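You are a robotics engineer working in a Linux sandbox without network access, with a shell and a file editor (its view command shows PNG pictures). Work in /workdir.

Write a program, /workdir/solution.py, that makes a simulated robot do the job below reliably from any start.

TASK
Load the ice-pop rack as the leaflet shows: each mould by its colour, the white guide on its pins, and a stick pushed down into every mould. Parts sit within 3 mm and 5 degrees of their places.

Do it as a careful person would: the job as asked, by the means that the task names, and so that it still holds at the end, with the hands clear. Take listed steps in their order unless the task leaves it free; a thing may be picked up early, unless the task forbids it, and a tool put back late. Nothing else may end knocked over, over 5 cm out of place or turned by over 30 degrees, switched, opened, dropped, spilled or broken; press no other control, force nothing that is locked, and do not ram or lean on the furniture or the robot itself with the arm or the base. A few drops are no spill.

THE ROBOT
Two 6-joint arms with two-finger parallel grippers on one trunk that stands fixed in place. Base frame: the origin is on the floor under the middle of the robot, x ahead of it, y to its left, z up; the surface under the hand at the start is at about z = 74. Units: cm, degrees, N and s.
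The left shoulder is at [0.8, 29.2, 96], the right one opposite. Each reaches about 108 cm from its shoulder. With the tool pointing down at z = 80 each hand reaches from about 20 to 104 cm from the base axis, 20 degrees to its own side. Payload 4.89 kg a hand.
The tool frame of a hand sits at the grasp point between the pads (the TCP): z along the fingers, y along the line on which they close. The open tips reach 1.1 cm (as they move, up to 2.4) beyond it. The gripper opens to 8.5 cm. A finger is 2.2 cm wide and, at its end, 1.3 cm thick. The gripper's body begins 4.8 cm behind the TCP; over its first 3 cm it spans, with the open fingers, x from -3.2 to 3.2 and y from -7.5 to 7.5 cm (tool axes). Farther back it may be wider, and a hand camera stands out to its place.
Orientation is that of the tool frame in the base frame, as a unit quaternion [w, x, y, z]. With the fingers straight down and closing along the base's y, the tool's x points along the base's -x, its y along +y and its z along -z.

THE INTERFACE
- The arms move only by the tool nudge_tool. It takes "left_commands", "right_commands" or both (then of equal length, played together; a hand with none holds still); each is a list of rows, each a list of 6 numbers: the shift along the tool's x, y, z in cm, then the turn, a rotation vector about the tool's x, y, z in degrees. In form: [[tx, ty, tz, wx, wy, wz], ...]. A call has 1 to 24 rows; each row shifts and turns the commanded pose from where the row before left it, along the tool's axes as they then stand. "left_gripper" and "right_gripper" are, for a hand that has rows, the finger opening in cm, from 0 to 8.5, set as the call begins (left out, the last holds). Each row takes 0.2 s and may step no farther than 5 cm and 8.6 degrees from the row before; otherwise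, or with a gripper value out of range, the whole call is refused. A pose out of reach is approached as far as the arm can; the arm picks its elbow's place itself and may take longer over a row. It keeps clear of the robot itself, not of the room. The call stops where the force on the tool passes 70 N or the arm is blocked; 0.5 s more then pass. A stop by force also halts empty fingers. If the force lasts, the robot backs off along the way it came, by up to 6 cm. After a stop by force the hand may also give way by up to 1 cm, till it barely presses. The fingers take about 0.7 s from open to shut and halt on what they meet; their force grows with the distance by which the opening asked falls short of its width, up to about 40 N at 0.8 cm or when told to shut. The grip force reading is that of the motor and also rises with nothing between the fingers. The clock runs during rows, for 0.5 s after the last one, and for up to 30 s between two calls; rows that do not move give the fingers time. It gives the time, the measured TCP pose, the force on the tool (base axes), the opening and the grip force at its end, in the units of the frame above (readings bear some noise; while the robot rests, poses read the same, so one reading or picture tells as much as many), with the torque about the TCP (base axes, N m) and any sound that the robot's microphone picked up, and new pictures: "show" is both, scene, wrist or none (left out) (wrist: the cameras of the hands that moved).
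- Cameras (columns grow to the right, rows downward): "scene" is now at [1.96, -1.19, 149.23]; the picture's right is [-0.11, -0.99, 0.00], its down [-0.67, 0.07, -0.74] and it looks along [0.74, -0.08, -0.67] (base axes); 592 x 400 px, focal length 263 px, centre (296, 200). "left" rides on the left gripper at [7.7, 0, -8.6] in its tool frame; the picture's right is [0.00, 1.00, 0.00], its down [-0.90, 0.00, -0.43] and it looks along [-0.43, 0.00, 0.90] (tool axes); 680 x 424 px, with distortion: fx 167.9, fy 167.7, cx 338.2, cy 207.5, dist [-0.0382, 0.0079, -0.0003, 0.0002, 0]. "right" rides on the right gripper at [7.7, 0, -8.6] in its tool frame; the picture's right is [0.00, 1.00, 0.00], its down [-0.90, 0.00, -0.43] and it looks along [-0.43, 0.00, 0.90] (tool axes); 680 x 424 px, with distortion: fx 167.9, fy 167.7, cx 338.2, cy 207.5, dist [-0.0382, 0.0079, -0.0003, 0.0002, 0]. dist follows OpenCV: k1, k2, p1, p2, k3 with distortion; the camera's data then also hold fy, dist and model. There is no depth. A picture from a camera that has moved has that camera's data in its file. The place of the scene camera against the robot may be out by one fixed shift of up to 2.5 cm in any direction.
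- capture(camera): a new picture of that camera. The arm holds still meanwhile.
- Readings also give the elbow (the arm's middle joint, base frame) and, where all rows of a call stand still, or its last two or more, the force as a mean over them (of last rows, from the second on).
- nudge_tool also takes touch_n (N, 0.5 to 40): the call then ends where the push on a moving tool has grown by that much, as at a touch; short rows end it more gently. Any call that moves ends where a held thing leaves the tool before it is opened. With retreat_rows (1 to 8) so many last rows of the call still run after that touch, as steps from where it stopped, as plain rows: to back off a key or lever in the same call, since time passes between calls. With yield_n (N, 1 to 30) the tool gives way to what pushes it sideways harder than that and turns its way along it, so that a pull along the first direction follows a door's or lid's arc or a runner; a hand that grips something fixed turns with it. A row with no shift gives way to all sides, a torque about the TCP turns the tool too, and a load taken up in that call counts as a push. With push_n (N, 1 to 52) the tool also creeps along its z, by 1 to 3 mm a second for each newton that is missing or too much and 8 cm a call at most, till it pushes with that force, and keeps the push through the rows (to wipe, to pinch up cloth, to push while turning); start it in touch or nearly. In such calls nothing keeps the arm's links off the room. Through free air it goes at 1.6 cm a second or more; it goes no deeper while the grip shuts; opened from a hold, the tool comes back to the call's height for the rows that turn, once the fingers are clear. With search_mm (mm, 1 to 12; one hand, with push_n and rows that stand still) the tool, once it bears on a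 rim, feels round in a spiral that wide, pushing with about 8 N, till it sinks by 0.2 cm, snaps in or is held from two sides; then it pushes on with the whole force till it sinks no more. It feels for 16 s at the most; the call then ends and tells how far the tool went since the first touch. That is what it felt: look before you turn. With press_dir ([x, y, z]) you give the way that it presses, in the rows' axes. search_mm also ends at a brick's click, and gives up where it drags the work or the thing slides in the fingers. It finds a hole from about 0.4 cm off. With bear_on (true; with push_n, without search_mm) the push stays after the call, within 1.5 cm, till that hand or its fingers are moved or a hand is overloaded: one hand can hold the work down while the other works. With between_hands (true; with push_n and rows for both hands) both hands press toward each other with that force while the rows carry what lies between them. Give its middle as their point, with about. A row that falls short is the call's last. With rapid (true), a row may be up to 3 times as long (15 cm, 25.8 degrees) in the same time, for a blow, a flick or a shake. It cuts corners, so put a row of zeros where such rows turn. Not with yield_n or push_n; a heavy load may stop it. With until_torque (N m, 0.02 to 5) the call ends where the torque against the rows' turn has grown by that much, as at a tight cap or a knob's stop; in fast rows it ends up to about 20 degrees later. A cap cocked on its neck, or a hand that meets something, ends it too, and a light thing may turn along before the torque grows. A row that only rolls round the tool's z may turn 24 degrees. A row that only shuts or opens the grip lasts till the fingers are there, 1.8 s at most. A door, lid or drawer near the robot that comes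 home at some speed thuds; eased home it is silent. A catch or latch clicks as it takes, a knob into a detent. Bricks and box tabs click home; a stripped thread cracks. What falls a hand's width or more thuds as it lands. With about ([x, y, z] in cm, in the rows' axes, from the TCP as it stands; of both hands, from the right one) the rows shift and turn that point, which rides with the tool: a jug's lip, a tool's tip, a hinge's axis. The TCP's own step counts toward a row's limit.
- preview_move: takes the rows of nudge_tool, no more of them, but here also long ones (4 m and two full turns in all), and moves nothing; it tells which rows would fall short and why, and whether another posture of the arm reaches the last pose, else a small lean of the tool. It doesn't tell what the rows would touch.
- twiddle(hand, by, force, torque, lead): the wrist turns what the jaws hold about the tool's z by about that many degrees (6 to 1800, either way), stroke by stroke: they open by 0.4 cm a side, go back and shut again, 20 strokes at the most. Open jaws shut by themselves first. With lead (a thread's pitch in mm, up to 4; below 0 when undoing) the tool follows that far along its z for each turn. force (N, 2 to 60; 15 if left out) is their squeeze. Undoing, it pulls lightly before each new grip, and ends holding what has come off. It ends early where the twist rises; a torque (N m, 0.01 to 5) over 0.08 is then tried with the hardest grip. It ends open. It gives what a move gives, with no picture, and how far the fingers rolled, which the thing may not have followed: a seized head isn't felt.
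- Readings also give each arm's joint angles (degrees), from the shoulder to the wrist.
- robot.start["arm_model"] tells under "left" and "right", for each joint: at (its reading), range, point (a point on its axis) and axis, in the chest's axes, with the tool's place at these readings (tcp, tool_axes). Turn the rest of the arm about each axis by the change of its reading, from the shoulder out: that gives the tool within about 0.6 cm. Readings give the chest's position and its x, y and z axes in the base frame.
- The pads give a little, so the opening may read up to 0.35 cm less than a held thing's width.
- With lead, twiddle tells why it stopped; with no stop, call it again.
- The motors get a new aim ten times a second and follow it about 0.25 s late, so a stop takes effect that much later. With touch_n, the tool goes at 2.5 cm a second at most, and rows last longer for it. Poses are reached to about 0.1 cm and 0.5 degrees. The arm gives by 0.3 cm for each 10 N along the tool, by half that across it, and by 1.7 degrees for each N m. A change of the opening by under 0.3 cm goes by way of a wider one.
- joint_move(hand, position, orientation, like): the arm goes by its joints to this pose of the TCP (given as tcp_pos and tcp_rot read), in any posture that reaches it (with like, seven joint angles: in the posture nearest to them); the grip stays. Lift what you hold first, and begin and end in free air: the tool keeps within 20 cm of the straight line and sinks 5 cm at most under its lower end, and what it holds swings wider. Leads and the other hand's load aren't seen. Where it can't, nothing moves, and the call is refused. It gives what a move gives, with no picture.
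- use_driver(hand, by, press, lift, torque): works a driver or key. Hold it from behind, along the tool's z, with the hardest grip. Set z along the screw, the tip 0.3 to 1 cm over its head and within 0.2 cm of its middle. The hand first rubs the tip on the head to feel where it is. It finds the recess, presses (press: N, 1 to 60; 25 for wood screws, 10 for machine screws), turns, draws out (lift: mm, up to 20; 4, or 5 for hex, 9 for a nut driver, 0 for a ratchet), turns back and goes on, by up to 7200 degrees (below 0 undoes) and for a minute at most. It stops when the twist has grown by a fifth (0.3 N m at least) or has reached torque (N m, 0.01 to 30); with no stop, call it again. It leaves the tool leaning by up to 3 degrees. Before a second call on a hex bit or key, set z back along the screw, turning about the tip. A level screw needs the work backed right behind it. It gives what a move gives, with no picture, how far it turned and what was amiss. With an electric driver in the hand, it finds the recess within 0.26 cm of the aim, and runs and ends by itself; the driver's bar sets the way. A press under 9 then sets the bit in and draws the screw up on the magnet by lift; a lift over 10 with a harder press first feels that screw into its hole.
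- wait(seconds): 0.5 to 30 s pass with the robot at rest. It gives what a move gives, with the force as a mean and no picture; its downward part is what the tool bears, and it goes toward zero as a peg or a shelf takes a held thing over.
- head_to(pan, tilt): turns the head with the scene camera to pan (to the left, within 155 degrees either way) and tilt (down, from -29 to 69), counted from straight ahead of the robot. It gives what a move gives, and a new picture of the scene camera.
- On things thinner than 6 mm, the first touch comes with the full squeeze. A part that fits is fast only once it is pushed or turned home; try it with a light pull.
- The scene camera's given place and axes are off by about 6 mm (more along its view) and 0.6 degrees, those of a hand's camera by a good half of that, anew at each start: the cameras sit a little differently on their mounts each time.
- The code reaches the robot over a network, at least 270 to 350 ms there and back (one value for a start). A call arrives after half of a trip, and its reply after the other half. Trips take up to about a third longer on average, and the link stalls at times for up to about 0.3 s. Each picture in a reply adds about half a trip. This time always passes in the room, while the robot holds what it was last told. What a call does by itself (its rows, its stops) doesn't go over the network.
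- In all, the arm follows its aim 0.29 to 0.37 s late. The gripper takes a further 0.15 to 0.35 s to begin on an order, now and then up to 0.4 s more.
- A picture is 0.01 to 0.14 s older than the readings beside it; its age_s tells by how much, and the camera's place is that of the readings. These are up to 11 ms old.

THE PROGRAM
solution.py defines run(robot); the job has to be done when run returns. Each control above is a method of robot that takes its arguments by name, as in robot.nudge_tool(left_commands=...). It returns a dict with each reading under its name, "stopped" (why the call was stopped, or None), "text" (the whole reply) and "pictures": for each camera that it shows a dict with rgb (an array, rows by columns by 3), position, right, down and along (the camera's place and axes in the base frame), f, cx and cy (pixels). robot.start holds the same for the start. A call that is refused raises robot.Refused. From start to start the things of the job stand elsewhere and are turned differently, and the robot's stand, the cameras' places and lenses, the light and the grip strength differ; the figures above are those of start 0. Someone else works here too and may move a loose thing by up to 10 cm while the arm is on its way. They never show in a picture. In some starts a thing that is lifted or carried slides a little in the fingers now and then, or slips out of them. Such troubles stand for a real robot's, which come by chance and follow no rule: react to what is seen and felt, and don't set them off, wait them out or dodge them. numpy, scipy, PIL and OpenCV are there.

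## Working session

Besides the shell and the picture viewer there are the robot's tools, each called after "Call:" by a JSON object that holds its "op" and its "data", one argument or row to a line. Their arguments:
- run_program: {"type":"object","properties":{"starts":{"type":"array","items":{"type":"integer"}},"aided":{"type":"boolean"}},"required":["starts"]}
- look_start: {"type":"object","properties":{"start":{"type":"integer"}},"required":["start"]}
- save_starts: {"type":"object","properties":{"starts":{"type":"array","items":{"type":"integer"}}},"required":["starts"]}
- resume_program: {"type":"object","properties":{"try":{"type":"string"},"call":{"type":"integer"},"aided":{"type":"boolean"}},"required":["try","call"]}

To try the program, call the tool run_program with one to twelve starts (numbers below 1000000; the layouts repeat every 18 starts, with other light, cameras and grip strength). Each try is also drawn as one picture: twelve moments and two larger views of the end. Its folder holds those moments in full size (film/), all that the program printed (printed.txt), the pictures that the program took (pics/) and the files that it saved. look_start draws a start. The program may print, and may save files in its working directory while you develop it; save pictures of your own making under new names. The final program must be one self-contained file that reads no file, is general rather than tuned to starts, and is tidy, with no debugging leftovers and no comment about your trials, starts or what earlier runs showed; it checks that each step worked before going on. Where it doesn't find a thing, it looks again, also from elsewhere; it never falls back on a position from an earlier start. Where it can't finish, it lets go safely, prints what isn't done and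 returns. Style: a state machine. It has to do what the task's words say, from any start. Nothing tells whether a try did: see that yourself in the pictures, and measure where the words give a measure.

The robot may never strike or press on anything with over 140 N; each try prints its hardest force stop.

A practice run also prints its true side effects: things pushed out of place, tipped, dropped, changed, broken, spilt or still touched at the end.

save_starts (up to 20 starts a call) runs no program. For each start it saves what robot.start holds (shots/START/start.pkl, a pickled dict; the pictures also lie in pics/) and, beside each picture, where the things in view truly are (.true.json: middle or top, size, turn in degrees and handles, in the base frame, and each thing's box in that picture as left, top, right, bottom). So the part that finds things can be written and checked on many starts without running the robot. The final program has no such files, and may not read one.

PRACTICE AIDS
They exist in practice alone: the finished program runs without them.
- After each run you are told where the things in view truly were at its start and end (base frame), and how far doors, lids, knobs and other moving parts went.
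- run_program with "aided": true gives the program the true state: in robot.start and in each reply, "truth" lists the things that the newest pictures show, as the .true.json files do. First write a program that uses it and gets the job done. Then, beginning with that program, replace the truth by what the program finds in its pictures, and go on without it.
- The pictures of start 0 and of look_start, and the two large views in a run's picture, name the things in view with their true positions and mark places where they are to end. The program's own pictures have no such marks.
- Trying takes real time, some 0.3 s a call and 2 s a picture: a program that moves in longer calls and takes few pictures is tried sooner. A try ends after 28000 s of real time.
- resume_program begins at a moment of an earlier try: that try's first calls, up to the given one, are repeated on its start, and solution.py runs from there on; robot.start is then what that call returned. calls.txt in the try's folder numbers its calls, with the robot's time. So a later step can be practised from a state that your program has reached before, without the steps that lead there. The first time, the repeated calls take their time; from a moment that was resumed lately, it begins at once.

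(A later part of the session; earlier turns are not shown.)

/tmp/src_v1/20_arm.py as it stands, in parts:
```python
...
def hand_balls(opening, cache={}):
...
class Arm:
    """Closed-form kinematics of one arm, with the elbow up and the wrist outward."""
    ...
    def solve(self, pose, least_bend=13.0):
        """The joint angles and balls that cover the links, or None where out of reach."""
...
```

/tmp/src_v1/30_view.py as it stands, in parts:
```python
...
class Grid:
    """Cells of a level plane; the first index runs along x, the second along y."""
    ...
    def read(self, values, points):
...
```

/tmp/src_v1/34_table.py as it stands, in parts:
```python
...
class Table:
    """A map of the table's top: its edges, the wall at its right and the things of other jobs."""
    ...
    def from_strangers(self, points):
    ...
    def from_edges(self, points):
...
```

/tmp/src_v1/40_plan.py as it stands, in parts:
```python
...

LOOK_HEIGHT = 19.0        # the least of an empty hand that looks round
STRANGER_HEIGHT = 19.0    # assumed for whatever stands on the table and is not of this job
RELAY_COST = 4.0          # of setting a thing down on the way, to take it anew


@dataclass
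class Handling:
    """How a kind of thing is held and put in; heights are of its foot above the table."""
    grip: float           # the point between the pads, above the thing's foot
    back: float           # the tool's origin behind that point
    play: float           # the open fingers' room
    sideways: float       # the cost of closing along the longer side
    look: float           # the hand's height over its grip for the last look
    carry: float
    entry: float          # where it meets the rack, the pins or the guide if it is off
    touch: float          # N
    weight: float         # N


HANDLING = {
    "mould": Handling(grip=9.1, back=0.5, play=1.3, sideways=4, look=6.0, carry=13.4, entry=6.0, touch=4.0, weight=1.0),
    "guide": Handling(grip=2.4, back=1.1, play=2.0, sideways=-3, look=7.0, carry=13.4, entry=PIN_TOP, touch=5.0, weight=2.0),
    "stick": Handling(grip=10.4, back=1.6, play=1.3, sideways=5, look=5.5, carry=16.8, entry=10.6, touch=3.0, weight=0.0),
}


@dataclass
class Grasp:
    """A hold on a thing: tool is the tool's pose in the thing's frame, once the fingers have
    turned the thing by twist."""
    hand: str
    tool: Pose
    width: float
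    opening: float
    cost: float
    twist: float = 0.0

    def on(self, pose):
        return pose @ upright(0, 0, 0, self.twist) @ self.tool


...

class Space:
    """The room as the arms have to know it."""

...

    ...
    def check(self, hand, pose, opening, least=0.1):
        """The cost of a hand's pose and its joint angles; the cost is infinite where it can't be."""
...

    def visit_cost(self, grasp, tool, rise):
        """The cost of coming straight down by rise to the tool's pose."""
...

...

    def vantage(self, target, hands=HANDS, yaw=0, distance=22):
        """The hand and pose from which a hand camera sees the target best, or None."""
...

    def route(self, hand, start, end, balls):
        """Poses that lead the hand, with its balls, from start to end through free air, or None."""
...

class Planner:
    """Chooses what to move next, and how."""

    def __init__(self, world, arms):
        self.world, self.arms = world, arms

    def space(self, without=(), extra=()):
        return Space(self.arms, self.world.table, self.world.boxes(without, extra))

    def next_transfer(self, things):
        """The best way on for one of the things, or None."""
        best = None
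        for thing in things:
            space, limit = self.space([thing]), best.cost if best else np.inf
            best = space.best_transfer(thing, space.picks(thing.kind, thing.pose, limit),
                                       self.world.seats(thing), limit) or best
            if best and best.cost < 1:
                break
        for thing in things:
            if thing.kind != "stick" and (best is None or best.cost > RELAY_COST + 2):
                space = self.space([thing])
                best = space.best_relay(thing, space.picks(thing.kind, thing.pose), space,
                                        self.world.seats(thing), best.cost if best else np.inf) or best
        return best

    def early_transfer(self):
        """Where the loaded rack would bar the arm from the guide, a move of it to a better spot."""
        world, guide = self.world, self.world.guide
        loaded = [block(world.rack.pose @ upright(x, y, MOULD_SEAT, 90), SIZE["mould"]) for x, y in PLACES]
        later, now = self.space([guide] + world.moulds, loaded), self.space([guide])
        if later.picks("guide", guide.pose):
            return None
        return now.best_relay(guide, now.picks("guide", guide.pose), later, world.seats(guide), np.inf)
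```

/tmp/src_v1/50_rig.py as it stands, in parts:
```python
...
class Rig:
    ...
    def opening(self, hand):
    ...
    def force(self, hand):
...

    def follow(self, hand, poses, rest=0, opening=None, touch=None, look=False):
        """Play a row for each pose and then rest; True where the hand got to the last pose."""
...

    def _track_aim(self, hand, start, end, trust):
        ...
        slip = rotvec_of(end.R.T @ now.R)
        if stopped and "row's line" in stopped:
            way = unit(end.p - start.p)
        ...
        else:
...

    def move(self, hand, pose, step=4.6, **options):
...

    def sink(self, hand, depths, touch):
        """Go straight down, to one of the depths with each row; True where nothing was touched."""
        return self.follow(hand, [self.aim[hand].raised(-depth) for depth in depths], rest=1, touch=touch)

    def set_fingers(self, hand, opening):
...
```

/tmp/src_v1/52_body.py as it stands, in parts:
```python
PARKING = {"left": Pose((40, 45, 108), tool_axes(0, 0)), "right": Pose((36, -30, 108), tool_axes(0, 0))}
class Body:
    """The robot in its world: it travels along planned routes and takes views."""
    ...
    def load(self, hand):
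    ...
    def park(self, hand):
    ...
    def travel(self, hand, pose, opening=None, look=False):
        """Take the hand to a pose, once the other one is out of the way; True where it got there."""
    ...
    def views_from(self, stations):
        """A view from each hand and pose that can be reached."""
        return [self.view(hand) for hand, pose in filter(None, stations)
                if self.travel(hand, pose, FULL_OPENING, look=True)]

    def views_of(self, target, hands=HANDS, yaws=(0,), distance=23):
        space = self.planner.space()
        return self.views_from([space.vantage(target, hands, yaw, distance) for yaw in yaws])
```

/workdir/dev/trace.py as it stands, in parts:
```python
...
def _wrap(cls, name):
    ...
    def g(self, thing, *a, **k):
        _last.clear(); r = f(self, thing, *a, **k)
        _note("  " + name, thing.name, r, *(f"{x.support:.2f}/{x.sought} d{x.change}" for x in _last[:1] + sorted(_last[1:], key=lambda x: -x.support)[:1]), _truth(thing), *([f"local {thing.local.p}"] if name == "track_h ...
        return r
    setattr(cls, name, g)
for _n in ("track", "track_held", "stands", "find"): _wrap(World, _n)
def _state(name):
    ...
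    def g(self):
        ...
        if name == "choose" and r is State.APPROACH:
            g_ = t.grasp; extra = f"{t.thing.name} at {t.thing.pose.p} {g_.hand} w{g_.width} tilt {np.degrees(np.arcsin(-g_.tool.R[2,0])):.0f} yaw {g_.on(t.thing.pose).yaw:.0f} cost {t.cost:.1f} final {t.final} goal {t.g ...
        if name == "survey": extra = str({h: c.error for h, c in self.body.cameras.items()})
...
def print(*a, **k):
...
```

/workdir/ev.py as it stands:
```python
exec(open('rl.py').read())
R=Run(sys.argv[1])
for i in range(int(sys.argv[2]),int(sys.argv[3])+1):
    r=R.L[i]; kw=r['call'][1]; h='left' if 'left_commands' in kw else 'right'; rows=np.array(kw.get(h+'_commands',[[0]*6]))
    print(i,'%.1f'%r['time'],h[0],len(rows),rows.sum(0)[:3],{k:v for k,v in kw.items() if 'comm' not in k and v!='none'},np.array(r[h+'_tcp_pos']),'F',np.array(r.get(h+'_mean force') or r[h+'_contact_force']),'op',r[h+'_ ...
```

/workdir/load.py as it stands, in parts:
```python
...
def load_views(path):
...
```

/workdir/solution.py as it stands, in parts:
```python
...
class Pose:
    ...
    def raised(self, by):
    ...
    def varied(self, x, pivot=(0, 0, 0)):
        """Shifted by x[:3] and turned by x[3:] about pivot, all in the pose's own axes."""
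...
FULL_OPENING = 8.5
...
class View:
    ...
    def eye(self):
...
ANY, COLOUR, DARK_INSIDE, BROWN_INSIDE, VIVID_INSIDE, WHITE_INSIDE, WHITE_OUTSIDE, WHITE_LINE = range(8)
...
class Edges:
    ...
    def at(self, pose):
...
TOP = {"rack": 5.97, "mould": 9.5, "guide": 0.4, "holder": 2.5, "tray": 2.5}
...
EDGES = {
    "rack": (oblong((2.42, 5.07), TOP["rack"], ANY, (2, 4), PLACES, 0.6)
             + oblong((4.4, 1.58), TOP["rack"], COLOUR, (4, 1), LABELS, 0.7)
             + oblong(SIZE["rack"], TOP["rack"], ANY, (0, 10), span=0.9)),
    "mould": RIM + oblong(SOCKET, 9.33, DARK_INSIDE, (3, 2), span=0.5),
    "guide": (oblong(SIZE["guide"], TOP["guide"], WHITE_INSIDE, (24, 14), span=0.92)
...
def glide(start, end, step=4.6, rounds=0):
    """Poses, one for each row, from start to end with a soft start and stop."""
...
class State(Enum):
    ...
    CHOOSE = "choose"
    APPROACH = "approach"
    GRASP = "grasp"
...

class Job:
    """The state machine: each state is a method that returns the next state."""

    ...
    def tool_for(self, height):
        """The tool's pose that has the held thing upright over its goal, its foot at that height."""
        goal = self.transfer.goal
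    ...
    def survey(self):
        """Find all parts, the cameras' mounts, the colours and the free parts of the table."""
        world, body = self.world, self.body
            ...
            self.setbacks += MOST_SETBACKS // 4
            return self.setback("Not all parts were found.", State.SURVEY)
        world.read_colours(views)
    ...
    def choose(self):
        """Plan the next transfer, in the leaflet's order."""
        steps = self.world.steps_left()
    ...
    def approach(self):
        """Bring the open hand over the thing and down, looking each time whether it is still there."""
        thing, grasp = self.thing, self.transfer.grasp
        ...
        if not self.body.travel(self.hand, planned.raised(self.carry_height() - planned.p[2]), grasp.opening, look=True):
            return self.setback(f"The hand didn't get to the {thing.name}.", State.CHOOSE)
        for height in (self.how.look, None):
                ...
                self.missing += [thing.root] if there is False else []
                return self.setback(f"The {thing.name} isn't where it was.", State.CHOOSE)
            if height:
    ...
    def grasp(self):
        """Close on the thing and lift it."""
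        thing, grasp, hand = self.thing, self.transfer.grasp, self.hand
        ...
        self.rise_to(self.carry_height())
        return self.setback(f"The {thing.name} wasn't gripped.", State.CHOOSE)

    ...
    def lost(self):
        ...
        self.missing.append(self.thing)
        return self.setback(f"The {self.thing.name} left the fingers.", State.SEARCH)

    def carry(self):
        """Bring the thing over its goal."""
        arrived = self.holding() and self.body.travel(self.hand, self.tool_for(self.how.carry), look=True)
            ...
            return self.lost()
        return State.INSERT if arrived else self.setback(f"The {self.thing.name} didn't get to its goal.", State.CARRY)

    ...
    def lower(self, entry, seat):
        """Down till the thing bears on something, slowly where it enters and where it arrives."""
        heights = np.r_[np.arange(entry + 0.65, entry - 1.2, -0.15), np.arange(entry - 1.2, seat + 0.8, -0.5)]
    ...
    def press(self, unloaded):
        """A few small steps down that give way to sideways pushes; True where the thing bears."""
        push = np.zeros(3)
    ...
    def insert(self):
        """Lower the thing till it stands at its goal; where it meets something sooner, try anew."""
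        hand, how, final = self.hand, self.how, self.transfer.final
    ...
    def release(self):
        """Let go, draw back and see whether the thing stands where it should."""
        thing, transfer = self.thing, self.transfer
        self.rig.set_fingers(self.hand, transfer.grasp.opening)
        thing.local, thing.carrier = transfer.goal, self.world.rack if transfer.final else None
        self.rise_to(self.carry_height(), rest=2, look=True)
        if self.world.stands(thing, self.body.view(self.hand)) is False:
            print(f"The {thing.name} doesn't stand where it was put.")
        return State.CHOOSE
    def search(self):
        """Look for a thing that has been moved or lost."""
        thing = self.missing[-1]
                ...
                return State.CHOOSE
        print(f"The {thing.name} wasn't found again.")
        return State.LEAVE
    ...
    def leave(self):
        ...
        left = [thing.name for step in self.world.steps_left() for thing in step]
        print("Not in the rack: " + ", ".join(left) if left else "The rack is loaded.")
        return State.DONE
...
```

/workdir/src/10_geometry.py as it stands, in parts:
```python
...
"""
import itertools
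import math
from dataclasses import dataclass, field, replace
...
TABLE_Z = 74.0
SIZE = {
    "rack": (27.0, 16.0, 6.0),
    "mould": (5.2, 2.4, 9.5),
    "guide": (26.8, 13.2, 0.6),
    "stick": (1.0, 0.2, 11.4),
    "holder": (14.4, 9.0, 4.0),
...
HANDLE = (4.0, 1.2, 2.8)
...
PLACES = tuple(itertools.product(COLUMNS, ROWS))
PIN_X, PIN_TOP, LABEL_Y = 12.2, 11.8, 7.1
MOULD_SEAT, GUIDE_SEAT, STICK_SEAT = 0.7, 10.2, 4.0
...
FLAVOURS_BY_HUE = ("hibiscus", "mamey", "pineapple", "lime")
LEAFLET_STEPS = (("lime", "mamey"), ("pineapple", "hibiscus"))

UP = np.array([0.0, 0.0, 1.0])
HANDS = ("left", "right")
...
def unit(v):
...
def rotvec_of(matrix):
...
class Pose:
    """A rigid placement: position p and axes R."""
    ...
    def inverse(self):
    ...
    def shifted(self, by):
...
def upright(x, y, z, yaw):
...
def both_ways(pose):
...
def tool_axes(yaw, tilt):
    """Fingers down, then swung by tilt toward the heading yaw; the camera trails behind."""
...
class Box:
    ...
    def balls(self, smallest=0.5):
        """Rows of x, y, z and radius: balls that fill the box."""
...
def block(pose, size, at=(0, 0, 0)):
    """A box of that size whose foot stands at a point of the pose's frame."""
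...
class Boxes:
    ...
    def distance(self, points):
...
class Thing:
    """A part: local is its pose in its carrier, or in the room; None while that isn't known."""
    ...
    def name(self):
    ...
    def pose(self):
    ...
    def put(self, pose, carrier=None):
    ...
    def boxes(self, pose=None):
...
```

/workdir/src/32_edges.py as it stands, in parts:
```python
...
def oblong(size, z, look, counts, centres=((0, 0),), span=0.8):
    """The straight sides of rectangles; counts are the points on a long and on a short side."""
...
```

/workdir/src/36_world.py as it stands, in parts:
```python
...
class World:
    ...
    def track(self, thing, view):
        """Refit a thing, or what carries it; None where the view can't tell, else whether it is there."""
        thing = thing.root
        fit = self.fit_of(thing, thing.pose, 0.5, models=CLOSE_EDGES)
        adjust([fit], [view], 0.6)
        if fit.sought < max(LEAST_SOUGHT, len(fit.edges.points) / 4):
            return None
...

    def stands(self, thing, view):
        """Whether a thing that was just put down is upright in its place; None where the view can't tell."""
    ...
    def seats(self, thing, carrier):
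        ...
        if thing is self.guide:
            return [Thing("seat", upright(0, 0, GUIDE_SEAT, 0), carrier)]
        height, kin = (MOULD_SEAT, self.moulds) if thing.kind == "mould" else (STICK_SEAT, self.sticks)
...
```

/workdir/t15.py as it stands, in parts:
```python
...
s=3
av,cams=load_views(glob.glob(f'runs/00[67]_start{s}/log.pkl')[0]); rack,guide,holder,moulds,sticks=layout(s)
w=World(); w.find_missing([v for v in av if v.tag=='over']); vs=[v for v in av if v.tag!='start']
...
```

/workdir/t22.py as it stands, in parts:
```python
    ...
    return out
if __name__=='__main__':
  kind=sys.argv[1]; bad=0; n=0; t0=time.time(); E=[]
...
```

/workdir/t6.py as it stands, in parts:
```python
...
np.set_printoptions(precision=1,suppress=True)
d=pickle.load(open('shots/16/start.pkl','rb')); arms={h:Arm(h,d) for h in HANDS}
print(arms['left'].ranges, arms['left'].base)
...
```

```bash
cd /workdir && python3 - <<'EOF'
import re
p='src/40_plan.py'; s=open(p).read()
a=s.index('LOOK_HEIGHT'); b=s.index('class Space:')
s=s[:a]+'''LOOK_HEIGHT = 19.0        # the least of an empty hand that looks round
STRANGER_HEIGHT = 19.0    # assumed for whatever stands on the table and is not of this job
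RELAY_COST = 4.0          # of setting a thing down on the way, to take it anew
BLAME_COST = 2.5          # of a grasp like one that has failed on the same thing


@dataclass
class Handling:
    """How a kind of thing is held and carried."""
    grip: float           # the point between the pads, above the thing's foot
    back: float           # the tool's origin behind that point
    play: float           # the open fingers' room
    sideways: float       # the cost of closing along the longer side
    look: float           # the hand's height over its grip for the last look
    carry: float          # the foot's height above the table
    hover: float          # the foot's height over its entry for the last look
    touch: float          # N
    weight: float         # N


HANDLING = {
    "mould": Handling(grip=9.1, back=0.5, play=1.3, sideways=4, look=6.0, carry=13.4, hover=1.2, touch=4.0, weight=1.0),
    "guide": Handling(grip=2.4, back=1.1, play=2.0, sideways=-3, look=7.0, carry=13.4, hover=1.2, touch=5.0, weight=2.0),
    "stick": Handling(grip=10.4, back=1.6, play=1.3, sideways=5, look=5.5, carry=16.8, hover=2.5, touch=3.0, weight=0.0),
}
ENTRIES = {("mould", "rack"): SIZE["rack"][2], ("guide", "rack"): PIN_TOP,
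           ("stick", "rack"): GUIDE_SEAT + SIZE["guide"][2], ("stick", "holder"): SIZE["holder"][2]}


@dataclass
class Grasp:
    """A hold on a thing: tool is the tool's pose in the thing's frame, carry its height on the way."""
    hand: str
    tool: Pose
    grip: float
    width: float
    opening: float
    carry: float
    cost: float

    def on(self, pose):
        return pose @ self.tool

    def way(self, pose):
        """The way in and out: along a thing that may stand in a hole, else upward between the pads."""
        way, across = pose.R[:, 2] if pose.lean < STANDING else UP, self.on(pose).R[:, 1]
        return unit(way - across * (way @ across))

    def over(self, pose):
        tool, way = self.on(pose), self.way(pose)
        return tool.shifted(way * max(self.carry - tool.p[2], 2) / max(way[2], 0.5))

    def resembles(self, other):
        return self.hand == other.hand and np.linalg.norm(rotvec_of(self.tool.R.T @ other.tool.R)) < 12


@dataclass
class Transfer:
    """A thing's way to a place in the rack, in the holder or on the table."""
    thing: Thing
    grasp: Grasp
    goal: Thing
    cost: float

    @property
    def seat(self):
        """The height of the thing's foot above the table once it is there."""
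        return self.goal.pose.p[2] - TABLE_Z

    @property
    def entry(self):
        """The height at which the foot meets something if it is off its aim."""
        return ENTRIES[self.thing.kind, self.goal.carrier.kind] if self.goal.carrier else self.seat


def grasps_of(kind):
    """Every way to hold a thing with the pads on two of its sides."""
    size, how = HANDLE if kind == "guide" else SIZE[kind], HANDLING[kind]
    twists = (0, -7, 7) if kind == "guide" else (0,)
    for hand, yaw, tilt, twist in itertools.product(HANDS, (0, 90, 180, 270), range(-55, 56, 5), twists):
        lengthwise = yaw % 180 != 0
        width, axes = size[0] if lengthwise else size[1], tool_axes(yaw + twist, tilt)
        cost = (tilt / 20) ** 2 + 0.03 * abs(tilt) + 0.04 * max(0, -tilt) + abs(twist) / 4
        cost += lengthwise * how.sideways - min(how.sideways, 0)
        tool = Pose(how.grip * UP - how.back * axes[:, 2], axes)
        yield Grasp(hand, tool, how.grip, width, width + how.play, TABLE_Z + how.carry + tool.p[2], cost)


'''+s[b:]
a=s.index('    def visit_cost'); b=s.index('    def vantage')
s=s[:a]+'''    def visit_cost(self, grasp, pose):
        """The cost of coming down with that grasp to a thing at that pose."""
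        tool, over = grasp.on(pose), grasp.over(pose)
        if self.arms[grasp.hand].solve(over) is None:
            return np.inf
        cost, low = self.check(grasp.hand, tool, grasp.opening)
        if not np.isfinite(cost):
            return cost
        cost = max(cost, self.check(grasp.hand, tool, grasp.width)[0])
        extra, high = self.check(grasp.hand, over, grasp.opening)
        return np.inf if abs(high[5] - low[5]) > 90 else cost + extra / 2

    def picks(self, kind, pose, limit=np.inf, blamed=()):
        """The grasps that can take a thing from its pose, with their costs, the cheapest first."""
        picks = [(g.cost + self.visit_cost(g, pose) + BLAME_COST * sum(map(g.resembles, blamed)), g)
                 for g in grasps_of(kind) if g.cost < limit]
        return sorted((pick for pick in picks if pick[0] < limit), key=lambda pick: pick[0])

    def best_transfer(self, thing, picks, goals, limit=np.inf):
        """The cheapest of the picks that can also set the thing down at a goal, best the first."""
        best = None
        for (cost, grasp), (rank, goal) in itertools.product(picks, enumerate(goals)):
            for local in both_ways(goal.local) if cost + 1.5 * rank < limit else ():
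                place = replace(goal, local=local)
                total = cost + 1.5 * rank + abs(grasp.on(place.pose).yaw) / 180 + self.visit_cost(grasp, place.pose)
                if total < limit:
                    best, limit = Transfer(thing, grasp, place, total), total
        return best

    def free_spots(self, kind, count):
        """Places on the bare table with room for a thing, well apart, the handiest first."""
        points = Grid((50, -60), (106, 40), 2.0).points(TABLE_Z).reshape(-1, 3)
        spots, yaw = [], 0 if kind == "mould" else 90
        outline = oblong(SIZE[kind], 1, ANY, (9, 5), span=1).at(upright(0, 0, 0, yaw)).points
        for point in points[np.argsort(np.linalg.norm(points[:, :2] - (75, -10), axis=1))]:
            rim = np.vstack([outline + point, point + UP])
            if (len(spots) < count and all(np.linalg.norm(point - spot.pose.p) > 5 for spot in spots)
                    and self.table.from_edges(rim).min() > 2.5 and self.table.from_strangers(rim).min() > 3
                    and self.boxes.distance(rim).min() > 2.0):
                spots.append(Thing("place", upright(*point, yaw)))
        return spots

    def best_relay(self, thing, picks, stops, later, goals, limit=np.inf):
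        """The first leg of the cheapest way over one of the stops; later is the space of the second."""
        best = None
        for stop in stops:
            first = self.best_transfer(thing, picks, [stop], limit - RELAY_COST)
            left = limit - RELAY_COST - first.cost if first else 0
            second = later.best_transfer(thing, later.picks(thing.kind, stop.pose, left), goals, left)
            if second:
                limit = first.cost + second.cost + RELAY_COST
                best = replace(first, cost=limit)
        return best

'''+s[b:]
a=s.index('class Planner:')
s=s[:a]+'''class Planner:
    """Chooses what to move next, and how."""

    def __init__(self, world, arms):
        self.world, self.arms = world, arms
        self.blamed = collections.defaultdict(list)

    def space(self, without=(), extra=()):
        return Space(self.arms, self.world.table, self.world.boxes(without, extra))

    def blame(self, transfer):
        self.blamed[transfer.thing].append(transfer.grasp)

    def stops(self, thing):
        """Where a thing can be set down on its way."""
        if thing.kind == "stick":
            return self.world.seats(thing, self.world.holder)
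        return self.space([thing]).free_spots(thing.kind, 24)

    def next_transfer(self, things):
        """The best way on for one of the things, or None."""
        best, rack = None, self.world.rack
        for thing in things:
            space, limit = self.space([thing]), best.cost if best else np.inf
            picks = space.picks(thing.kind, thing.pose, limit, self.blamed[thing])
            best = space.best_transfer(thing, picks, self.world.seats(thing, rack), limit) or best
            if best and best.cost < 1:
                break
        for thing in things:
            if best is None or (best.cost > RELAY_COST + 2 and thing.kind != "stick"):
                space, limit = self.space([thing]), best.cost if best else np.inf
                picks = space.picks(thing.kind, thing.pose, limit, self.blamed[thing])
                best = space.best_relay(thing, picks, self.stops(thing), space, self.world.seats(thing, rack), limit) or best
        return best

    def early_transfer(self):
        """Where the loaded rack would bar the arm from the guide, a move of it to a better spot."""
        world, guide = self.world, self.world.guide
        loaded = [block(world.rack.pose @ upright(x, y, MOULD_SEAT, 90), SIZE["mould"]) for x, y in PLACES]
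        later, now = self.space([guide] + world.moulds, loaded), self.space([guide])
        if later.picks("guide", guide.pose):
            return None
        picks = now.picks("guide", guide.pose, blamed=self.blamed[guide])
        return now.best_relay(guide, picks, self.stops(guide), later, world.seats(guide, world.rack))

    def way_back(self, transfer):
        """A way to set down a thing that is held, or None."""
        thing = transfer.thing
        return self.space([thing]).best_transfer(thing, [(0, transfer.grasp)], self.stops(thing))
'''
open(p,'w').write(s)

p='src/10_geometry.py'; s=open(p).read()
s=s.replace('import itertools\n','import collections\nimport itertools\n')
s=s.replace('''LEAFLET_STEPS = (("lime", "mamey"), ("pineapple", "hibiscus"))
''','''LEAFLET_STEPS = (("lime", "mamey"), ("pineapple", "hibiscus"))
STANDING = 45.0           # a thing that leans farther lies
''')
open(p,'w').write(s)
p='src/36_world.py'; s=open(p).read()
s=s.replace('Thing("seat"','Thing("place"')
open(p,'w').write(s)
EOF
cat > tplan.py <<'EOF'
exec(open('load.py').read())
d=pickle.load(open('shots/16/start.pkl','rb')); arms={h:Arm(h,d) for h in HANDS}
def desc(t): 
    g=t.grasp; tl=g.on(t.goal.pose)
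    return f"{t.thing.name[0]}:{g.hand[0]}{'L' if abs(g.tool.R[0,1])>.7 else 'F'}{np.degrees(np.arctan2(-g.tool.R[2,0],-g.tool.R[2,2])):.0f}/{tl.yaw:.0f}={t.cost:.1f}"+('' if t.goal.carrier and t.goal.carrier.kind=='rack' else f'>>{t.goal.pose.p[:2]}')
def surveyed(s):
    av,cams=load_views(glob.glob(f'runs/00[67]_start{s}/log.pkl')[0]); vs=[v for v in av if v.tag!='start']
    w=World(); w.find_missing(vs[:4]); w.calibrate(vs,list(cams.values())); w.find_missing(vs); w.read_colours(vs); w.table=Table(vs,w.things()); return w
if __name__=='__main__':
  for s in map(int,sys.argv[1:]):
    w=surveyed(s)
    P=Planner(w,arms); t0=time.time(); out=[]; t=P.early_transfer(); at=dict(PARKING)
    while w.steps_left():
        t=t or P.next_transfer(w.steps_left()[0])
        if t is None: out.append('NONE '+w.steps_left()[0][0].name); break
        g=t.grasp; a=g.over(t.thing.pose); b=g.over(t.goal.pose)
        r1=P.space().route(g.hand,at[g.hand],a,hand_balls(g.opening)); load=np.vstack([x.balls() for x in t.thing.boxes(g.tool.inverse())])
        r2=P.space([t.thing]).route(g.hand,a,b,np.vstack([hand_balls(g.width),load])); at[g.hand]=b
        out.append(desc(t)+f'[{len(r1) if r1 else None},{len(r2) if r2 else None}]'); t.thing.put(t.goal.pose,t.goal.carrier); t=None
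    print(s,' '.join(out),round(time.time()-t0,1))
EOF
python3 tplan.py 0 1 2 3 4 5; grep -h "STOP" runs/01[12]*/trace.txt | cut -c1-150 | head -20
```

```text
0 m:rF-0/2=0.0[13,6] l:rF15/2=1.0[10,11] m:lF25/2=2.8[16,12] l:lF40/2=7.0[8,8] p:rF-0/2=0.0[6,9] h:rF-0/2=0.0[8,7] h:rF10/2=0.8[9,9] p:lF-0/-0=5.1>>[74. 20.][10,5] p:rF15/2=1.1[11,12] g:rL5/2=0.7[7,5] s:rF-0/2=0.0[7,5] s:rF-0/2=0.0[5,6] s:rF-0/2=0.0[5,7] s:rF-0/2=0.0[7,8] s:rF-0/2=2.2[9,6] s:rF-0/2=2.3[6,7] s:rL10/-88=7.0[14,9] s:rL10/-88=6.1[9,10] 13.3
[276 752]   STOP stopped in row 5 (right hand): the held thing left the tool; [] [ 79.72 -52.72  88.91] F [-0.7  0.2  0.4] 0.0
[93 274]   STOP stopped in row 9 (right hand): the held thing left the tool; [] [68.5  -8.27 94.88] F [-0.1 -0.3 -0.1] 0.0
[79 237]   STOP stopped in row 12 (right hand): the held thing left the tool [] [57.71  9.57 97.  ] F [ 0.   0.8 -0.6] 0.02Traceback (most recent call last):
  File "/workdir/tplan.py", line 11, in <module>
    w=surveyed(s)
  File "/workdir/tplan.py", line 7, in surveyed
    av,cams=load_views(glob.glob(f'runs/00[67]_start{s}/log.pkl')[0]); vs=[v for v in av if v.tag!='start']
            ~~~~~~~~~~^^^^^^^^^^^^^^^^^^^^^^^^^^^^^^^^^^^^^^^^^^^^^^^
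  File "<string>", line 13, in load_views
  File "/workdir/src/30_view.py", line 8, in __init__
    self.size = picture["rgb"].shape[1::-1]
                ~~~~~~~^^^^^^^
KeyError: 'rgb'
```

```bash
cd /workdir && sed -i "s#glob.glob(f'runs/00\[67\]_start{s}/log.pkl')\[0\]#f'runs/006_start{s}/log.pkl'#" tplan.py && python3 tplan.py 1 2 3 4 5; python3 ev.py 011_start1 274 278; python3 ev.py 012_start12 77 81; grep -n "left the" runs/01[12]*/trace.txt | cut -c1-140
```

```text
1 m:rF-0/6=0.0[13,12] l:rF5/6=0.2[4,5] l:lF10/6=0.7[11,10] m:lF5/6=0.2[7,6] p:rF-0/6=0.0[6,9] h:rF-0/6=0.0[7,6] h:rF15/6=1.3[9,9] p:rF25/6=2.7[10,11] g:rL10/6=0.6[7,6] s:rF-0/6=0.0[8,5] s:rF-0/6=0.0[5,6] s:rF15/6=1.4[7,8] s:rF15/6=2.9[8,9] s:rL10/-84=6.0[15,7] s:rL15/96=7.2[7,27] s:rL20/-84=7.5[27,10] s:rL20/-84=7.1[10,11] 9.5
2 m:rF-0/-1=0.0[13,10] m:lF-0/-1=0.0[14,6] l:rF5/-1=0.3[4,5] l:lF5/-1=0.2[10,11] p:rF-0/-1=0.0[7,9] h:rF-0/-1=0.0[8,7] h:lF15/-1=1.2[8,9] p:lF25/-1=3.4[10,11] g:rL10/-1=0.6[5,6] s:rF-0/-1=0.0[7,4] s:rF-0/-1=0.0[4,6] s:rF-0/-1=0.0[5,6] s:rF-0/-1=0.0[6,7] s:rF-0/-1=2.7[9,6] s:rF-0/-1=3.3[5,7] s:rL15/-91=7.2[13,9] s:rL15/89=6.5[8,25] 8.7
3 g:rL-45/-173=33.7>>[102.   2.][27,2] m:rF10/-8=0.6[32,9] m:lF5/-8=0.3[14,6] l:lF10/-8=2.1[5,6] l:lF25/-8=2.7[14,13] h:rF-0/-8=0.0[6,7] h:lF15/-8=1.1[8,9] p:rF15/-8=1.6[8,9] p:lF20/-8=2.7[10,11] g:lL-45/172=11.8[36,7] s:rF-0/-8=0.0[5,5] s:rF-0/-8=0.0[5,6] s:rF20/-8=1.8[7,8] s:rF30/-8=4.2[8,9] s:rL15/82=6.5[14,26] s:rL15/82=7.2[26,26] s:rL20/82=8.7[26,26] s:rL25/82=7.8[26,26] 9.3
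4 m:lF-0/1=0.0[12,6] m:lF-0/1=0.0[5,6] l:lF10/1=0.6[16,16] l:lF25/1=3.2[10,10] p:rF5/1=0.4[14,9] h:rF-0/1=0.0[8,7] h:lF5/1=0.2[8,9] p:lF30/1=4.3[11,12] g:rL10/1=1.3[5,6] s:rF10/1=0.6[22,22] s:rF-0/1=0.0[22,22] s:rF10/1=0.6[22,22] s:rF20/1=2.2[22,22] s:rL15/-89=6.5[10,7] s:rL20/91=7.6[7,22] s:rL25/-89=8.0[22,10] s:rL30/-89=8.6[10,11] 7.9
5 l:lF-0/-4=0.0[12,13] m:lF-0/-4=0.0[7,6] l:lF-0/-4=0.0[4,6] m:lF-0/-4=0.0[7,6] h:rF-0/-4=0.2[13,6] p:rF-0/-4=0.0[9,9] h:lF-0/-4=0.0[7,9] p:lF-0/-4=0.2[11,12] g:rL-0/-4=0.1[6,5] s:rF-0/-4=0.9[8,5] s:rF-0/-4=0.0[5,6] s:rF-0/-4=0.0[6,7] s:rF-0/-4=0.0[6,7] s:rF-0/-4=0.0[7,5] s:rF-0/-4=1.4[7,7] s:rL10/-94=7.0[13,9] s:rL10/86=6.0[9,25] 7.7
274 747.4 r 4 [0. 0. 0.] {'right_gripper': 0.0} [ 79.82 -52.55  86.62] F [0.05 0.03 0.03] op 1.02 42.6  []
275 750.0 r 8 [-0.31  0.   -1.18] {} [ 79.86 -52.62  88.28] F [-0.16  0.61  5.87] op 0.0 32.6  []
276 751.7 r 14 [ -3.85   0.04 -14.39] {} [ 79.72 -52.72  88.91] F [-0.7  0.2  0.4] op 0.0 34.3 stopped in row 5 (right hand): the held thing left the tool; the comma []
277 753.4 r 4 [0. 0. 0.] {} [ 79.73 -52.68  88.93] F [ 0.    0.03 -0.28] op 0.0 34.6  []
278 756.2 r 9 [ -3.59   0.06 -13.36] {} [ 79.7  -52.58 102.82] F [-0.6  0.  -0.2] op 0.0 35.0  []
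77 231.8 r 4 [0. 0. 0.] {'right_gripper': 0.0} [57.67  9.64 83.51] F [ 0.17  0.04 -0.01] op 2.33 20.6  []
78 234.3 r 8 [ 0.   0.  -1.2] {} [57.75  9.61 84.64] F [ 0.34  0.15 -1.02] op 2.33 20.9  []
79 237.3 r 13 [  0.02   0.   -12.29] {} [57.71  9.57 97.  ] F [-0.27  0.11  0.4 ] op 0.02 16.8 stopped in row 12 (right hand): the held thing left the tool; the comm []
80 239.0 r 4 [0. 0. 0.] {} [57.71  9.57 96.99] F [-0.16  0.1   0.05] op 0.02 17.1  []
81 240.4 r 2 [0. 0. 0.] {} [57.71  9.57 96.99] F [ 0.38 -0.16 -0.12] op 0.02 16.9  []
runs/011_start1/trace.txt:207:[276 752]   STOP stopped in row 5 (right hand): the held thing left the tool; [] [ 79.72 -52.72  88.91] F [-0.
runs/011_start1/trace.txt:209:[278 756]   PRINT The stick left the fingers.
runs/011_start11/trace.txt:66:[93 274]   STOP stopped in row 9 (right hand): the held thing left the tool; [] [68.5  -8.27 94.88] F [-0.1 -0
runs/011_start11/trace.txt:68:[95 277]   PRINT The hibiscus mould left the fingers.
runs/011_start9/trace.txt:30:[46 154]   PRINT The lime mould left the fingers.
runs/012_start12/trace.txt:52:[79 237]   STOP stopped in row 12 (right hand): the held thing left the tool [] [57.71  9.57 97.  ] F [ 0.   0
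runs/012_start12/trace.txt:54:[81 240]   PRINT The lime mould left the fingers.
```

```bash
cd /workdir && python3 - <<'EOF'
p='src/50_rig.py'; s=open(p).read()
s=s.replace('''    def sink(self, hand, depths, touch):
        """Go straight down, to one of the depths with each row; True where nothing was touched."""
        return self.follow(hand, [self.aim[hand].raised(-depth) for depth in depths], rest=1, touch=touch)
''','''    def sink(self, hand, depths, touch, up=UP):
        """Go straight down, to one of the depths with each row; True where nothing was touched."""
        return self.follow(hand, [self.aim[hand].shifted(-depth * up) for depth in depths], rest=1, touch=touch)

    def rise(self, hand, height, up=UP, **options):
        """Go straight up, gently at first, till the tool is at that height."""
        start = self.aim[hand]
        length = max(0, height - start.p[2]) / max(up[2], 0.5)
        poses = [start.shifted(by * up) for by in (0.2, 0.6, 1.4) if by < length] or [start]
        return self.follow(hand, poses + glide(poses[-1], start.shifted(length * up), step=3.0), **options)

    def grips(self, hand, width):
        """Whether the shut fingers stand as far apart as a thing of that width keeps them."""
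        if self.reading["stopped"] and not self.touched:
            self.follow(hand, [], rest=4)
        return 0.4 * width < self.opening(hand) < width + 0.6
''')
s=s.replace('''    def follow(self, hand, poses''','''    @property
    def touched(self):
        """Whether the last move ended at a touch that it was told to stop at."""
        return "row's line" in (self.reading["stopped"] or "")

    def follow(self, hand, poses''')
s=s.replace('''        if stopped and "row's line" in stopped:''','''        if self.touched:''')
open(p,'w').write(s)

p='src/52_body.py'; s=open(p).read()
s=s.replace('''        """A view from each hand and pose that can be reached."""
        return [self.view(hand) for hand, pose in filter(None, stations)
                if self.travel(hand, pose, FULL_OPENING, look=True)]

    def views_of(self, target, hands=HANDS, yaws=(0,), distance=23):
        space = self.planner.space()
''','''        """A view from each empty hand and pose that can be reached."""
        return [self.view(hand) for hand, pose in filter(None, stations)
                if not self.load(hand) and self.travel(hand, pose, FULL_OPENING, look=True)]

    def views_of(self, target, hands=HANDS, yaws=(0,), distance=23):
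        space, hands = self.planner.space(), [hand for hand in hands if not self.load(hand)]
''')
open(p,'w').write(s)

p='src/36_world.py'; s=open(p).read()
s=s.replace('''        thing = thing.root
        fit =''','''        thing = thing.root
        if thing.kind not in EDGES:
            return None
        fit =''')
s=s.replace('''    def stands(self''','''    def track_tip(self, stick, view, grasp):
        """Refit a stick between the pads by its tip: a shift across the pads, a swing along them."""
        pose, across = stick.pose, np.abs(grasp.tool.R[:, 1]).round()
        offset = tip_offset(view, pose, across)
        if offset is not None:
            offset, sight_line = pose.R.T @ offset, pose.inverse()(view.eye.p)
            shift = offset - sight_line * offset[2] / sight_line[2]
            swing = np.degrees(np.cross(shift * (1 - across), UP)) / grasp.grip
            stick.put(pose.varied(np.r_[shift * across, swing], grasp.grip * UP), stick.carrier)
        return offset is not None

    def stands(self''')
open(p,'w').write(s)
EOF
cat > src/60_job.py <<'EOF'


# ------------------------------------------------------------------------------- the job

OVERVIEWS = [(hand, Pose((x, y, 104), tool_axes(0, 0))) for hand, y in (("left", 20), ("right", -20)) for x in (64, 86)]
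SIDE_VIEWS = [(hand, Pose((x, y, 100), tool_axes(0, tilt)))
              for hand, y in (("right", -32), ("right", 0), ("left", 6), ("left", 34)) for x, tilt in ((72, 0), (90, 20))]
ROUND_ABOUT = (70, 0, -70)
TRIAL_OFFSETS = [(0, 0), (0, 0), (0.3, 0), (-0.3, 0), (0, 0.25), (0, -0.25), (0.6, 0), (-0.6, 0), (0, 0.5), (0, -0.5)]
MOST_SETBACKS = 30
GIVE = 0.015              # cm that the arm gives for each N across the tool
ASIDE = 1.9               # how far beside its slot a stick has bare white behind it


class State(Enum):
    SURVEY = "survey"
    CHOOSE = "choose"
    APPROACH = "approach"
    GRASP = "grasp"
    CARRY = "carry"
    INSERT = "insert"
    RELEASE = "release"
    TURN_BACK = "turn_back"
    LET_GO = "let_go"
    SEARCH = "search"
    INSPECT = "inspect"
    LEAVE = "leave"
    DONE = "done"


class Job:
    """The state machine: each state is a method that returns the next state."""

    def __init__(self, robot):
        self.world = World()
        self.body = Body(robot, self.world)
        self.rig, self.planner = self.body.rig, self.body.planner
        self.transfer = None
        self.setbacks = 0

    def run(self):
        state = State.SURVEY
        while state is not State.DONE:
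            state = getattr(self, state.value)()

    def setback(self, trouble, state):
        print(trouble)
        self.setbacks += 1
        return state if self.setbacks < MOST_SETBACKS else State.LEAVE

    # ---- shorthands for the transfer in hand

    @property
    def thing(self):
        return self.transfer.thing

    @property
    def hand(self):
        return self.transfer.grasp.hand

    @property
    def how(self):
        return HANDLING[self.thing.kind]

    def loaded(self):
        return self.transfer is not None and bool(self.body.load(self.hand))

    def holding(self):
        return self.rig.grips(self.hand, self.transfer.grasp.width)

    def withdraw(self, up=UP, **options):
        return self.rig.rise(self.hand, self.transfer.grasp.carry, up, **options)

    def tool_for(self, height, offset=(0, 0)):
        """The tool's pose that has the held thing upright over its goal, its foot at that height."""
        return self.transfer.goal.pose @ Pose((*offset[:2], height - self.transfer.seat)) @ self.thing.local.inverse()

    def foot_height(self):
        return (self.rig.pose(self.hand) @ self.thing.local).p[2] - TABLE_Z

    def lost(self):
        self.thing.put(self.rig.pose(self.hand) @ self.thing.local)
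        self.world.forget(self.thing)
        self.withdraw()
        return self.setback(f"The {self.thing.name} left the fingers.", State.CHOOSE)

    # ---- the states

    def survey(self):
        """Find all parts, the cameras' mounts, the colours and the free parts of the table."""
        world, body = self.world, self.body
        views = body.views_from(OVERVIEWS)
        if not world.find_missing(views):
            views += body.views_from(SIDE_VIEWS)
            world.find_missing(views)
        world.table = Table(views, world.things())
        if world.rack.pose is not None:
            views += body.views_of(world.rack.pose(TOP["rack"] * UP), ["right"], ROUND_ABOUT)
        if world.guide.pose is not None:
            views += body.views_of(world.guide.pose.p, ["right"], distance=28)
        if world.moulds:
            middle = np.mean([mould.pose(TOP["mould"] * UP) for mould in world.moulds], 0)
            views += body.views_of(middle, ["left"], ROUND_ABOUT, distance=21)
        world.calibrate(views, list(body.cameras.values()))
        if not world.find_missing(views):
            self.setbacks += MOST_SETBACKS // 4
            return self.setback("Not all parts were found.", State.SURVEY)
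        world.read_colours(views)
        world.table = Table(views, world.things())
        return State.CHOOSE

    def choose(self):
        """Plan the next transfer, in the leaflet's order."""
        steps = self.world.steps_left()
        if self.world.missing:
            return State.SEARCH
        if self.loaded():
            return State.CARRY
        if not steps:
            return State.INSPECT
        early = self.planner.early_transfer() if steps[0][0].kind == "mould" else None
        self.transfer = early or self.planner.next_transfer(steps[0])
        if self.transfer is None:
            print(f"No way was found to move the {steps[0][0].name}.")
            return State.LEAVE
        return State.APPROACH

    def approach(self):
        """Bring the open hand over the thing and down, looking each time whether it is still there."""
        thing, grasp = self.thing, self.transfer.grasp
        planned = thing.pose
        if not self.body.travel(self.hand, grasp.over(planned), grasp.opening, look=True):
            self.planner.blame(self.transfer)
            return self.setback(f"The hand didn't get to the {thing.name}.", State.CHOOSE)
        for height in (self.how.look, None):
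            there = self.world.track(thing, self.body.view(self.hand))
            if there is False or np.linalg.norm(grasp.on(thing.pose).p - grasp.on(planned).p) > 1.0:
                self.withdraw(grasp.way(planned))
                if there is False:
                    self.world.forget(thing.root)
                return self.setback(f"The {thing.name} isn't where it was.", State.CHOOSE)
            if height:
                tool = grasp.on(thing.pose).shifted(height * grasp.way(thing.pose))
                self.rig.move(self.hand, tool, step=3.0, rest=2, look=True)
        return State.GRASP

    def grasp(self):
        """Close on the thing and lift it."""
        thing, grasp, hand = self.thing, self.transfer.grasp, self.hand
        tool, up, origin = grasp.on(thing.pose), grasp.way(thing.pose), (thing.local, thing.carrier)
        self.rig.move(hand, tool.shifted((self.how.look - 1.0) * up))
        if self.rig.sink(hand, np.linspace(0, self.how.look - 1.0, 11)[1:], 4.0, up):
            self.rig.move(hand, tool, rest=2, look=True)
            miss = self.rig.pose(hand).inverse()(tool.p)
            self.rig.set_fingers(hand, 0.0)
            if self.holding():
                thing.local, thing.carrier = grasp.tool.inverse().shifted(miss * [1, 0, 1]), self.body.grippers[hand]
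                if self.lift(tool.p[2] + 1.2, up) and self.lift(grasp.carry, up):
                    return State.CARRY
                if not self.holding():
                    return self.lost()
                self.rig.move(hand, tool, step=1.0, touch=4.0)
                thing.local, thing.carrier = origin
            self.rig.set_fingers(hand, grasp.opening)
        self.withdraw(up)
        self.planner.blame(self.transfer)
        self.world.forget(thing)
        return self.setback(f"The {thing.name} wasn't gripped.", State.CHOOSE)

    def lift(self, height, up):
        """Lift the thing; False where it stays behind or something else comes along with it."""
        self.rig.rise(self.hand, height, up, rest=5)
        return self.holding() and -self.rig.force(self.hand)[2] < self.how.weight + 1.2

    def carry(self):
        """Bring the thing over its goal."""
        arrived = self.body.travel(self.hand, self.tool_for(self.how.carry), look=True)
        if not self.holding():
            return self.lost()
        return State.INSERT if arrived else self.setback(f"The {self.thing.name} didn't get to its goal.", State.TURN_BACK)

    def take_sight(self, close):
        """Measure the thing in the fingers and what it goes into; False where that has gone."""
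        view, grasp, target = self.body.view(self.hand), self.transfer.grasp, self.transfer.goal.carrier
        if self.thing.kind != "stick":
            self.world.track_held(self.thing, view, grasp)
        elif close and target is self.world.rack:
            self.world.track_tip(self.thing, view, grasp)
        if target and self.world.track(target, view) is False:
            self.withdraw()
            self.world.forget(target)
            return False
        return True

    def aside(self):
        """The offset from its slot, outward across the pads, at which a stick's tip is measured."""
        if self.thing.kind != "stick" or self.transfer.goal.carrier is not self.world.rack:
            return np.zeros(3)
        across, seat = self.transfer.grasp.tool.R[:, 1], self.transfer.goal.local
        return ASIDE * across * np.sign((seat.R @ across) @ seat.p)

    def insert(self):
        """Lower the thing till it stands at its goal; where it meets something sooner, try anew."""
        thing, hand, seat, entry = self.thing, self.hand, self.transfer.seat, self.transfer.entry
        hover = entry + self.how.hover
        if not self.take_sight(close=False):
            return self.setback(f"The {self.transfer.goal.carrier.name} isn't where it was.", State.CHOOSE)
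        self.rig.move(hand, self.tool_for(self.how.carry))
        for offset in TRIAL_OFFSETS:
            self.rig.move(hand, self.tool_for(hover, self.aside()), step=2.0, rest=2, look=True)
            if not self.holding():
                return self.lost()
            if not self.take_sight(close=True):
                return self.setback(f"The {self.transfer.goal.carrier.name} isn't where it was.", State.CHOOSE)
            self.rig.move(hand, self.tool_for(hover - 0.4, offset), rest=2)
            self.lower()
            if not self.holding():
                return self.lost()
            height = self.foot_height()
            if height < seat + (2.2 if thing.kind == "stick" else 0.5):
                return State.RELEASE
            print(f"The {thing.name} stopped {height - seat:.1f} cm above its place.")
            if thing.kind == "stick" and 0.3 < abs(height - entry) < 2.0:
                thing.local = thing.local @ Pose((entry - height) * UP)
            self.rig.rise(hand, self.rig.aim[hand].p[2] + hover - self.foot_height())
        self.withdraw()
        return self.setback(f"The {thing.name} didn't go into its place.", State.TURN_BACK)

    def lower(self):
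        """Down till the thing bears on something, slowly where it enters and where it arrives."""
        seat, entry = self.transfer.seat, self.transfer.entry
        heights = [self.foot_height()]
        while heights[-1] > seat - 0.5:
            slow = entry - 1.2 < heights[-1] < entry + 1.0 or heights[-1] < seat + 1.1
            heights.append(heights[-1] - (0.15 if slow else 0.45))
        unloaded = self.rig.force(self.hand)
        for _ in range(6):
            depths = self.foot_height() - np.array(heights)
            self.rig.sink(self.hand, depths[depths > 0.05], self.how.touch)
            if not self.holding() or self.press(unloaded) or self.foot_height() < seat - 0.9:
                return

    def press(self, unloaded):
        """A few small steps down that give way to sideways pushes; True where the thing bears."""
        push = np.zeros(3)
        for _ in range(4):
            self.rig.move(self.hand, self.rig.aim[self.hand].shifted(GIVE * push * [1, 1, 0] - 0.15 * UP), rest=3)
            push = self.rig.force(self.hand) - unloaded
            if push[2] > min(max(self.how.touch, 1.5 * math.hypot(*push[:2])), 3 * self.how.touch):
                return True
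        return False

    def release(self):
        """Let go, draw back and see whether the thing stands where it should.

        A thing that wasn't felt to be home counts as loose, and so is put in once more.
        """
        thing, goal = self.thing, self.transfer.goal
        home = self.foot_height() < self.transfer.seat + 0.5
        self.rig.set_fingers(self.hand, self.transfer.grasp.opening)
        thing.put(goal.pose, goal.carrier if home else None)
        self.withdraw(rest=2, look=True)
        if self.world.stands(thing, self.body.view(self.hand)) is False:
            self.world.forget(thing)
            return self.setback(f"The {thing.name} doesn't stand where it was put.", State.CHOOSE)
        return State.CHOOSE if home else self.setback(f"The {thing.name} may not be home.", State.CHOOSE)

    def turn_back(self):
        """Choose a place to set the thing down, so that it can be taken another way."""
        self.planner.blame(self.transfer)
        back = self.planner.way_back(self.transfer) if self.transfer.goal.carrier is self.world.rack else None
        self.transfer = back or self.transfer
        return State.CARRY if back else State.LET_GO

    def let_go(self):
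        """Lower the thing onto whatever is under it and open the fingers."""
        self.rig.sink(self.hand, np.arange(0.4, self.foot_height() + 0.8, 0.4), self.how.touch)
        self.rig.set_fingers(self.hand, self.transfer.grasp.opening)
        return self.lost()

    def search(self):
        """Look for a thing that has been moved or lost."""
        thing, last = next(iter(self.world.missing.items()))
        middle = last.p * [1, 1, 0] + (TABLE_Z + 5) * UP
        views = self.body.views_of(middle, yaws=(0, 60, -60), distance=30)
        if views and thing.kind != "stick" and self.world.find(thing, views, middle, (14, 14)):
            del self.world.missing[thing]
            return State.CHOOSE
        print(f"The {thing.name} wasn't found again.")
        return State.LEAVE

    def inspect(self):
        self.body.views_of(self.world.rack.pose(GUIDE_SEAT * UP), yaws=(40, -40))
        return State.LEAVE

    def leave(self):
        """Take the hands away and tell what isn't done."""
        if self.loaded():
            return State.LET_GO
        for hand in HANDS:
            self.body.park(hand)
        left = [thing.name for step in self.world.steps_left() for thing in step]
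        print("Not in the rack: " + ", ".join(left) if left else "The rack is loaded.")
        return State.DONE


def run(robot):
    Job(robot).run()
EOF
python3 - <<'EOF'
p='/workdir/dev/trace.py'; s=open(p).read()
s=s.replace('''("track", "track_held", "stands", "find")''','''("track", "track_held", "track_tip", "stands", "find")''')
s=s.replace('''if name == "track_held" else''','''if name in ("track_held", "track_tip") else''')
s=s.replace('''tilt {np.degrees(np.arcsin(-g_.tool.R[2,0])):.0f}''','''tilt {np.degrees(np.arctan2(-g_.tool.R[2,0], -g_.tool.R[2,2])):.0f}''')
s=s.replace('''final {t.final} goal {t.goal.p}''','''goal {t.goal.carrier and t.goal.carrier.kind} {t.goal.local.p}''')
open(p,'w').write(s)
EOF
./build.sh dev/trace.py; python3 -m pyflakes solution.py 2>&1 | head
```

```text
1730 solution.py
python3.13: No module named pyflakes
```

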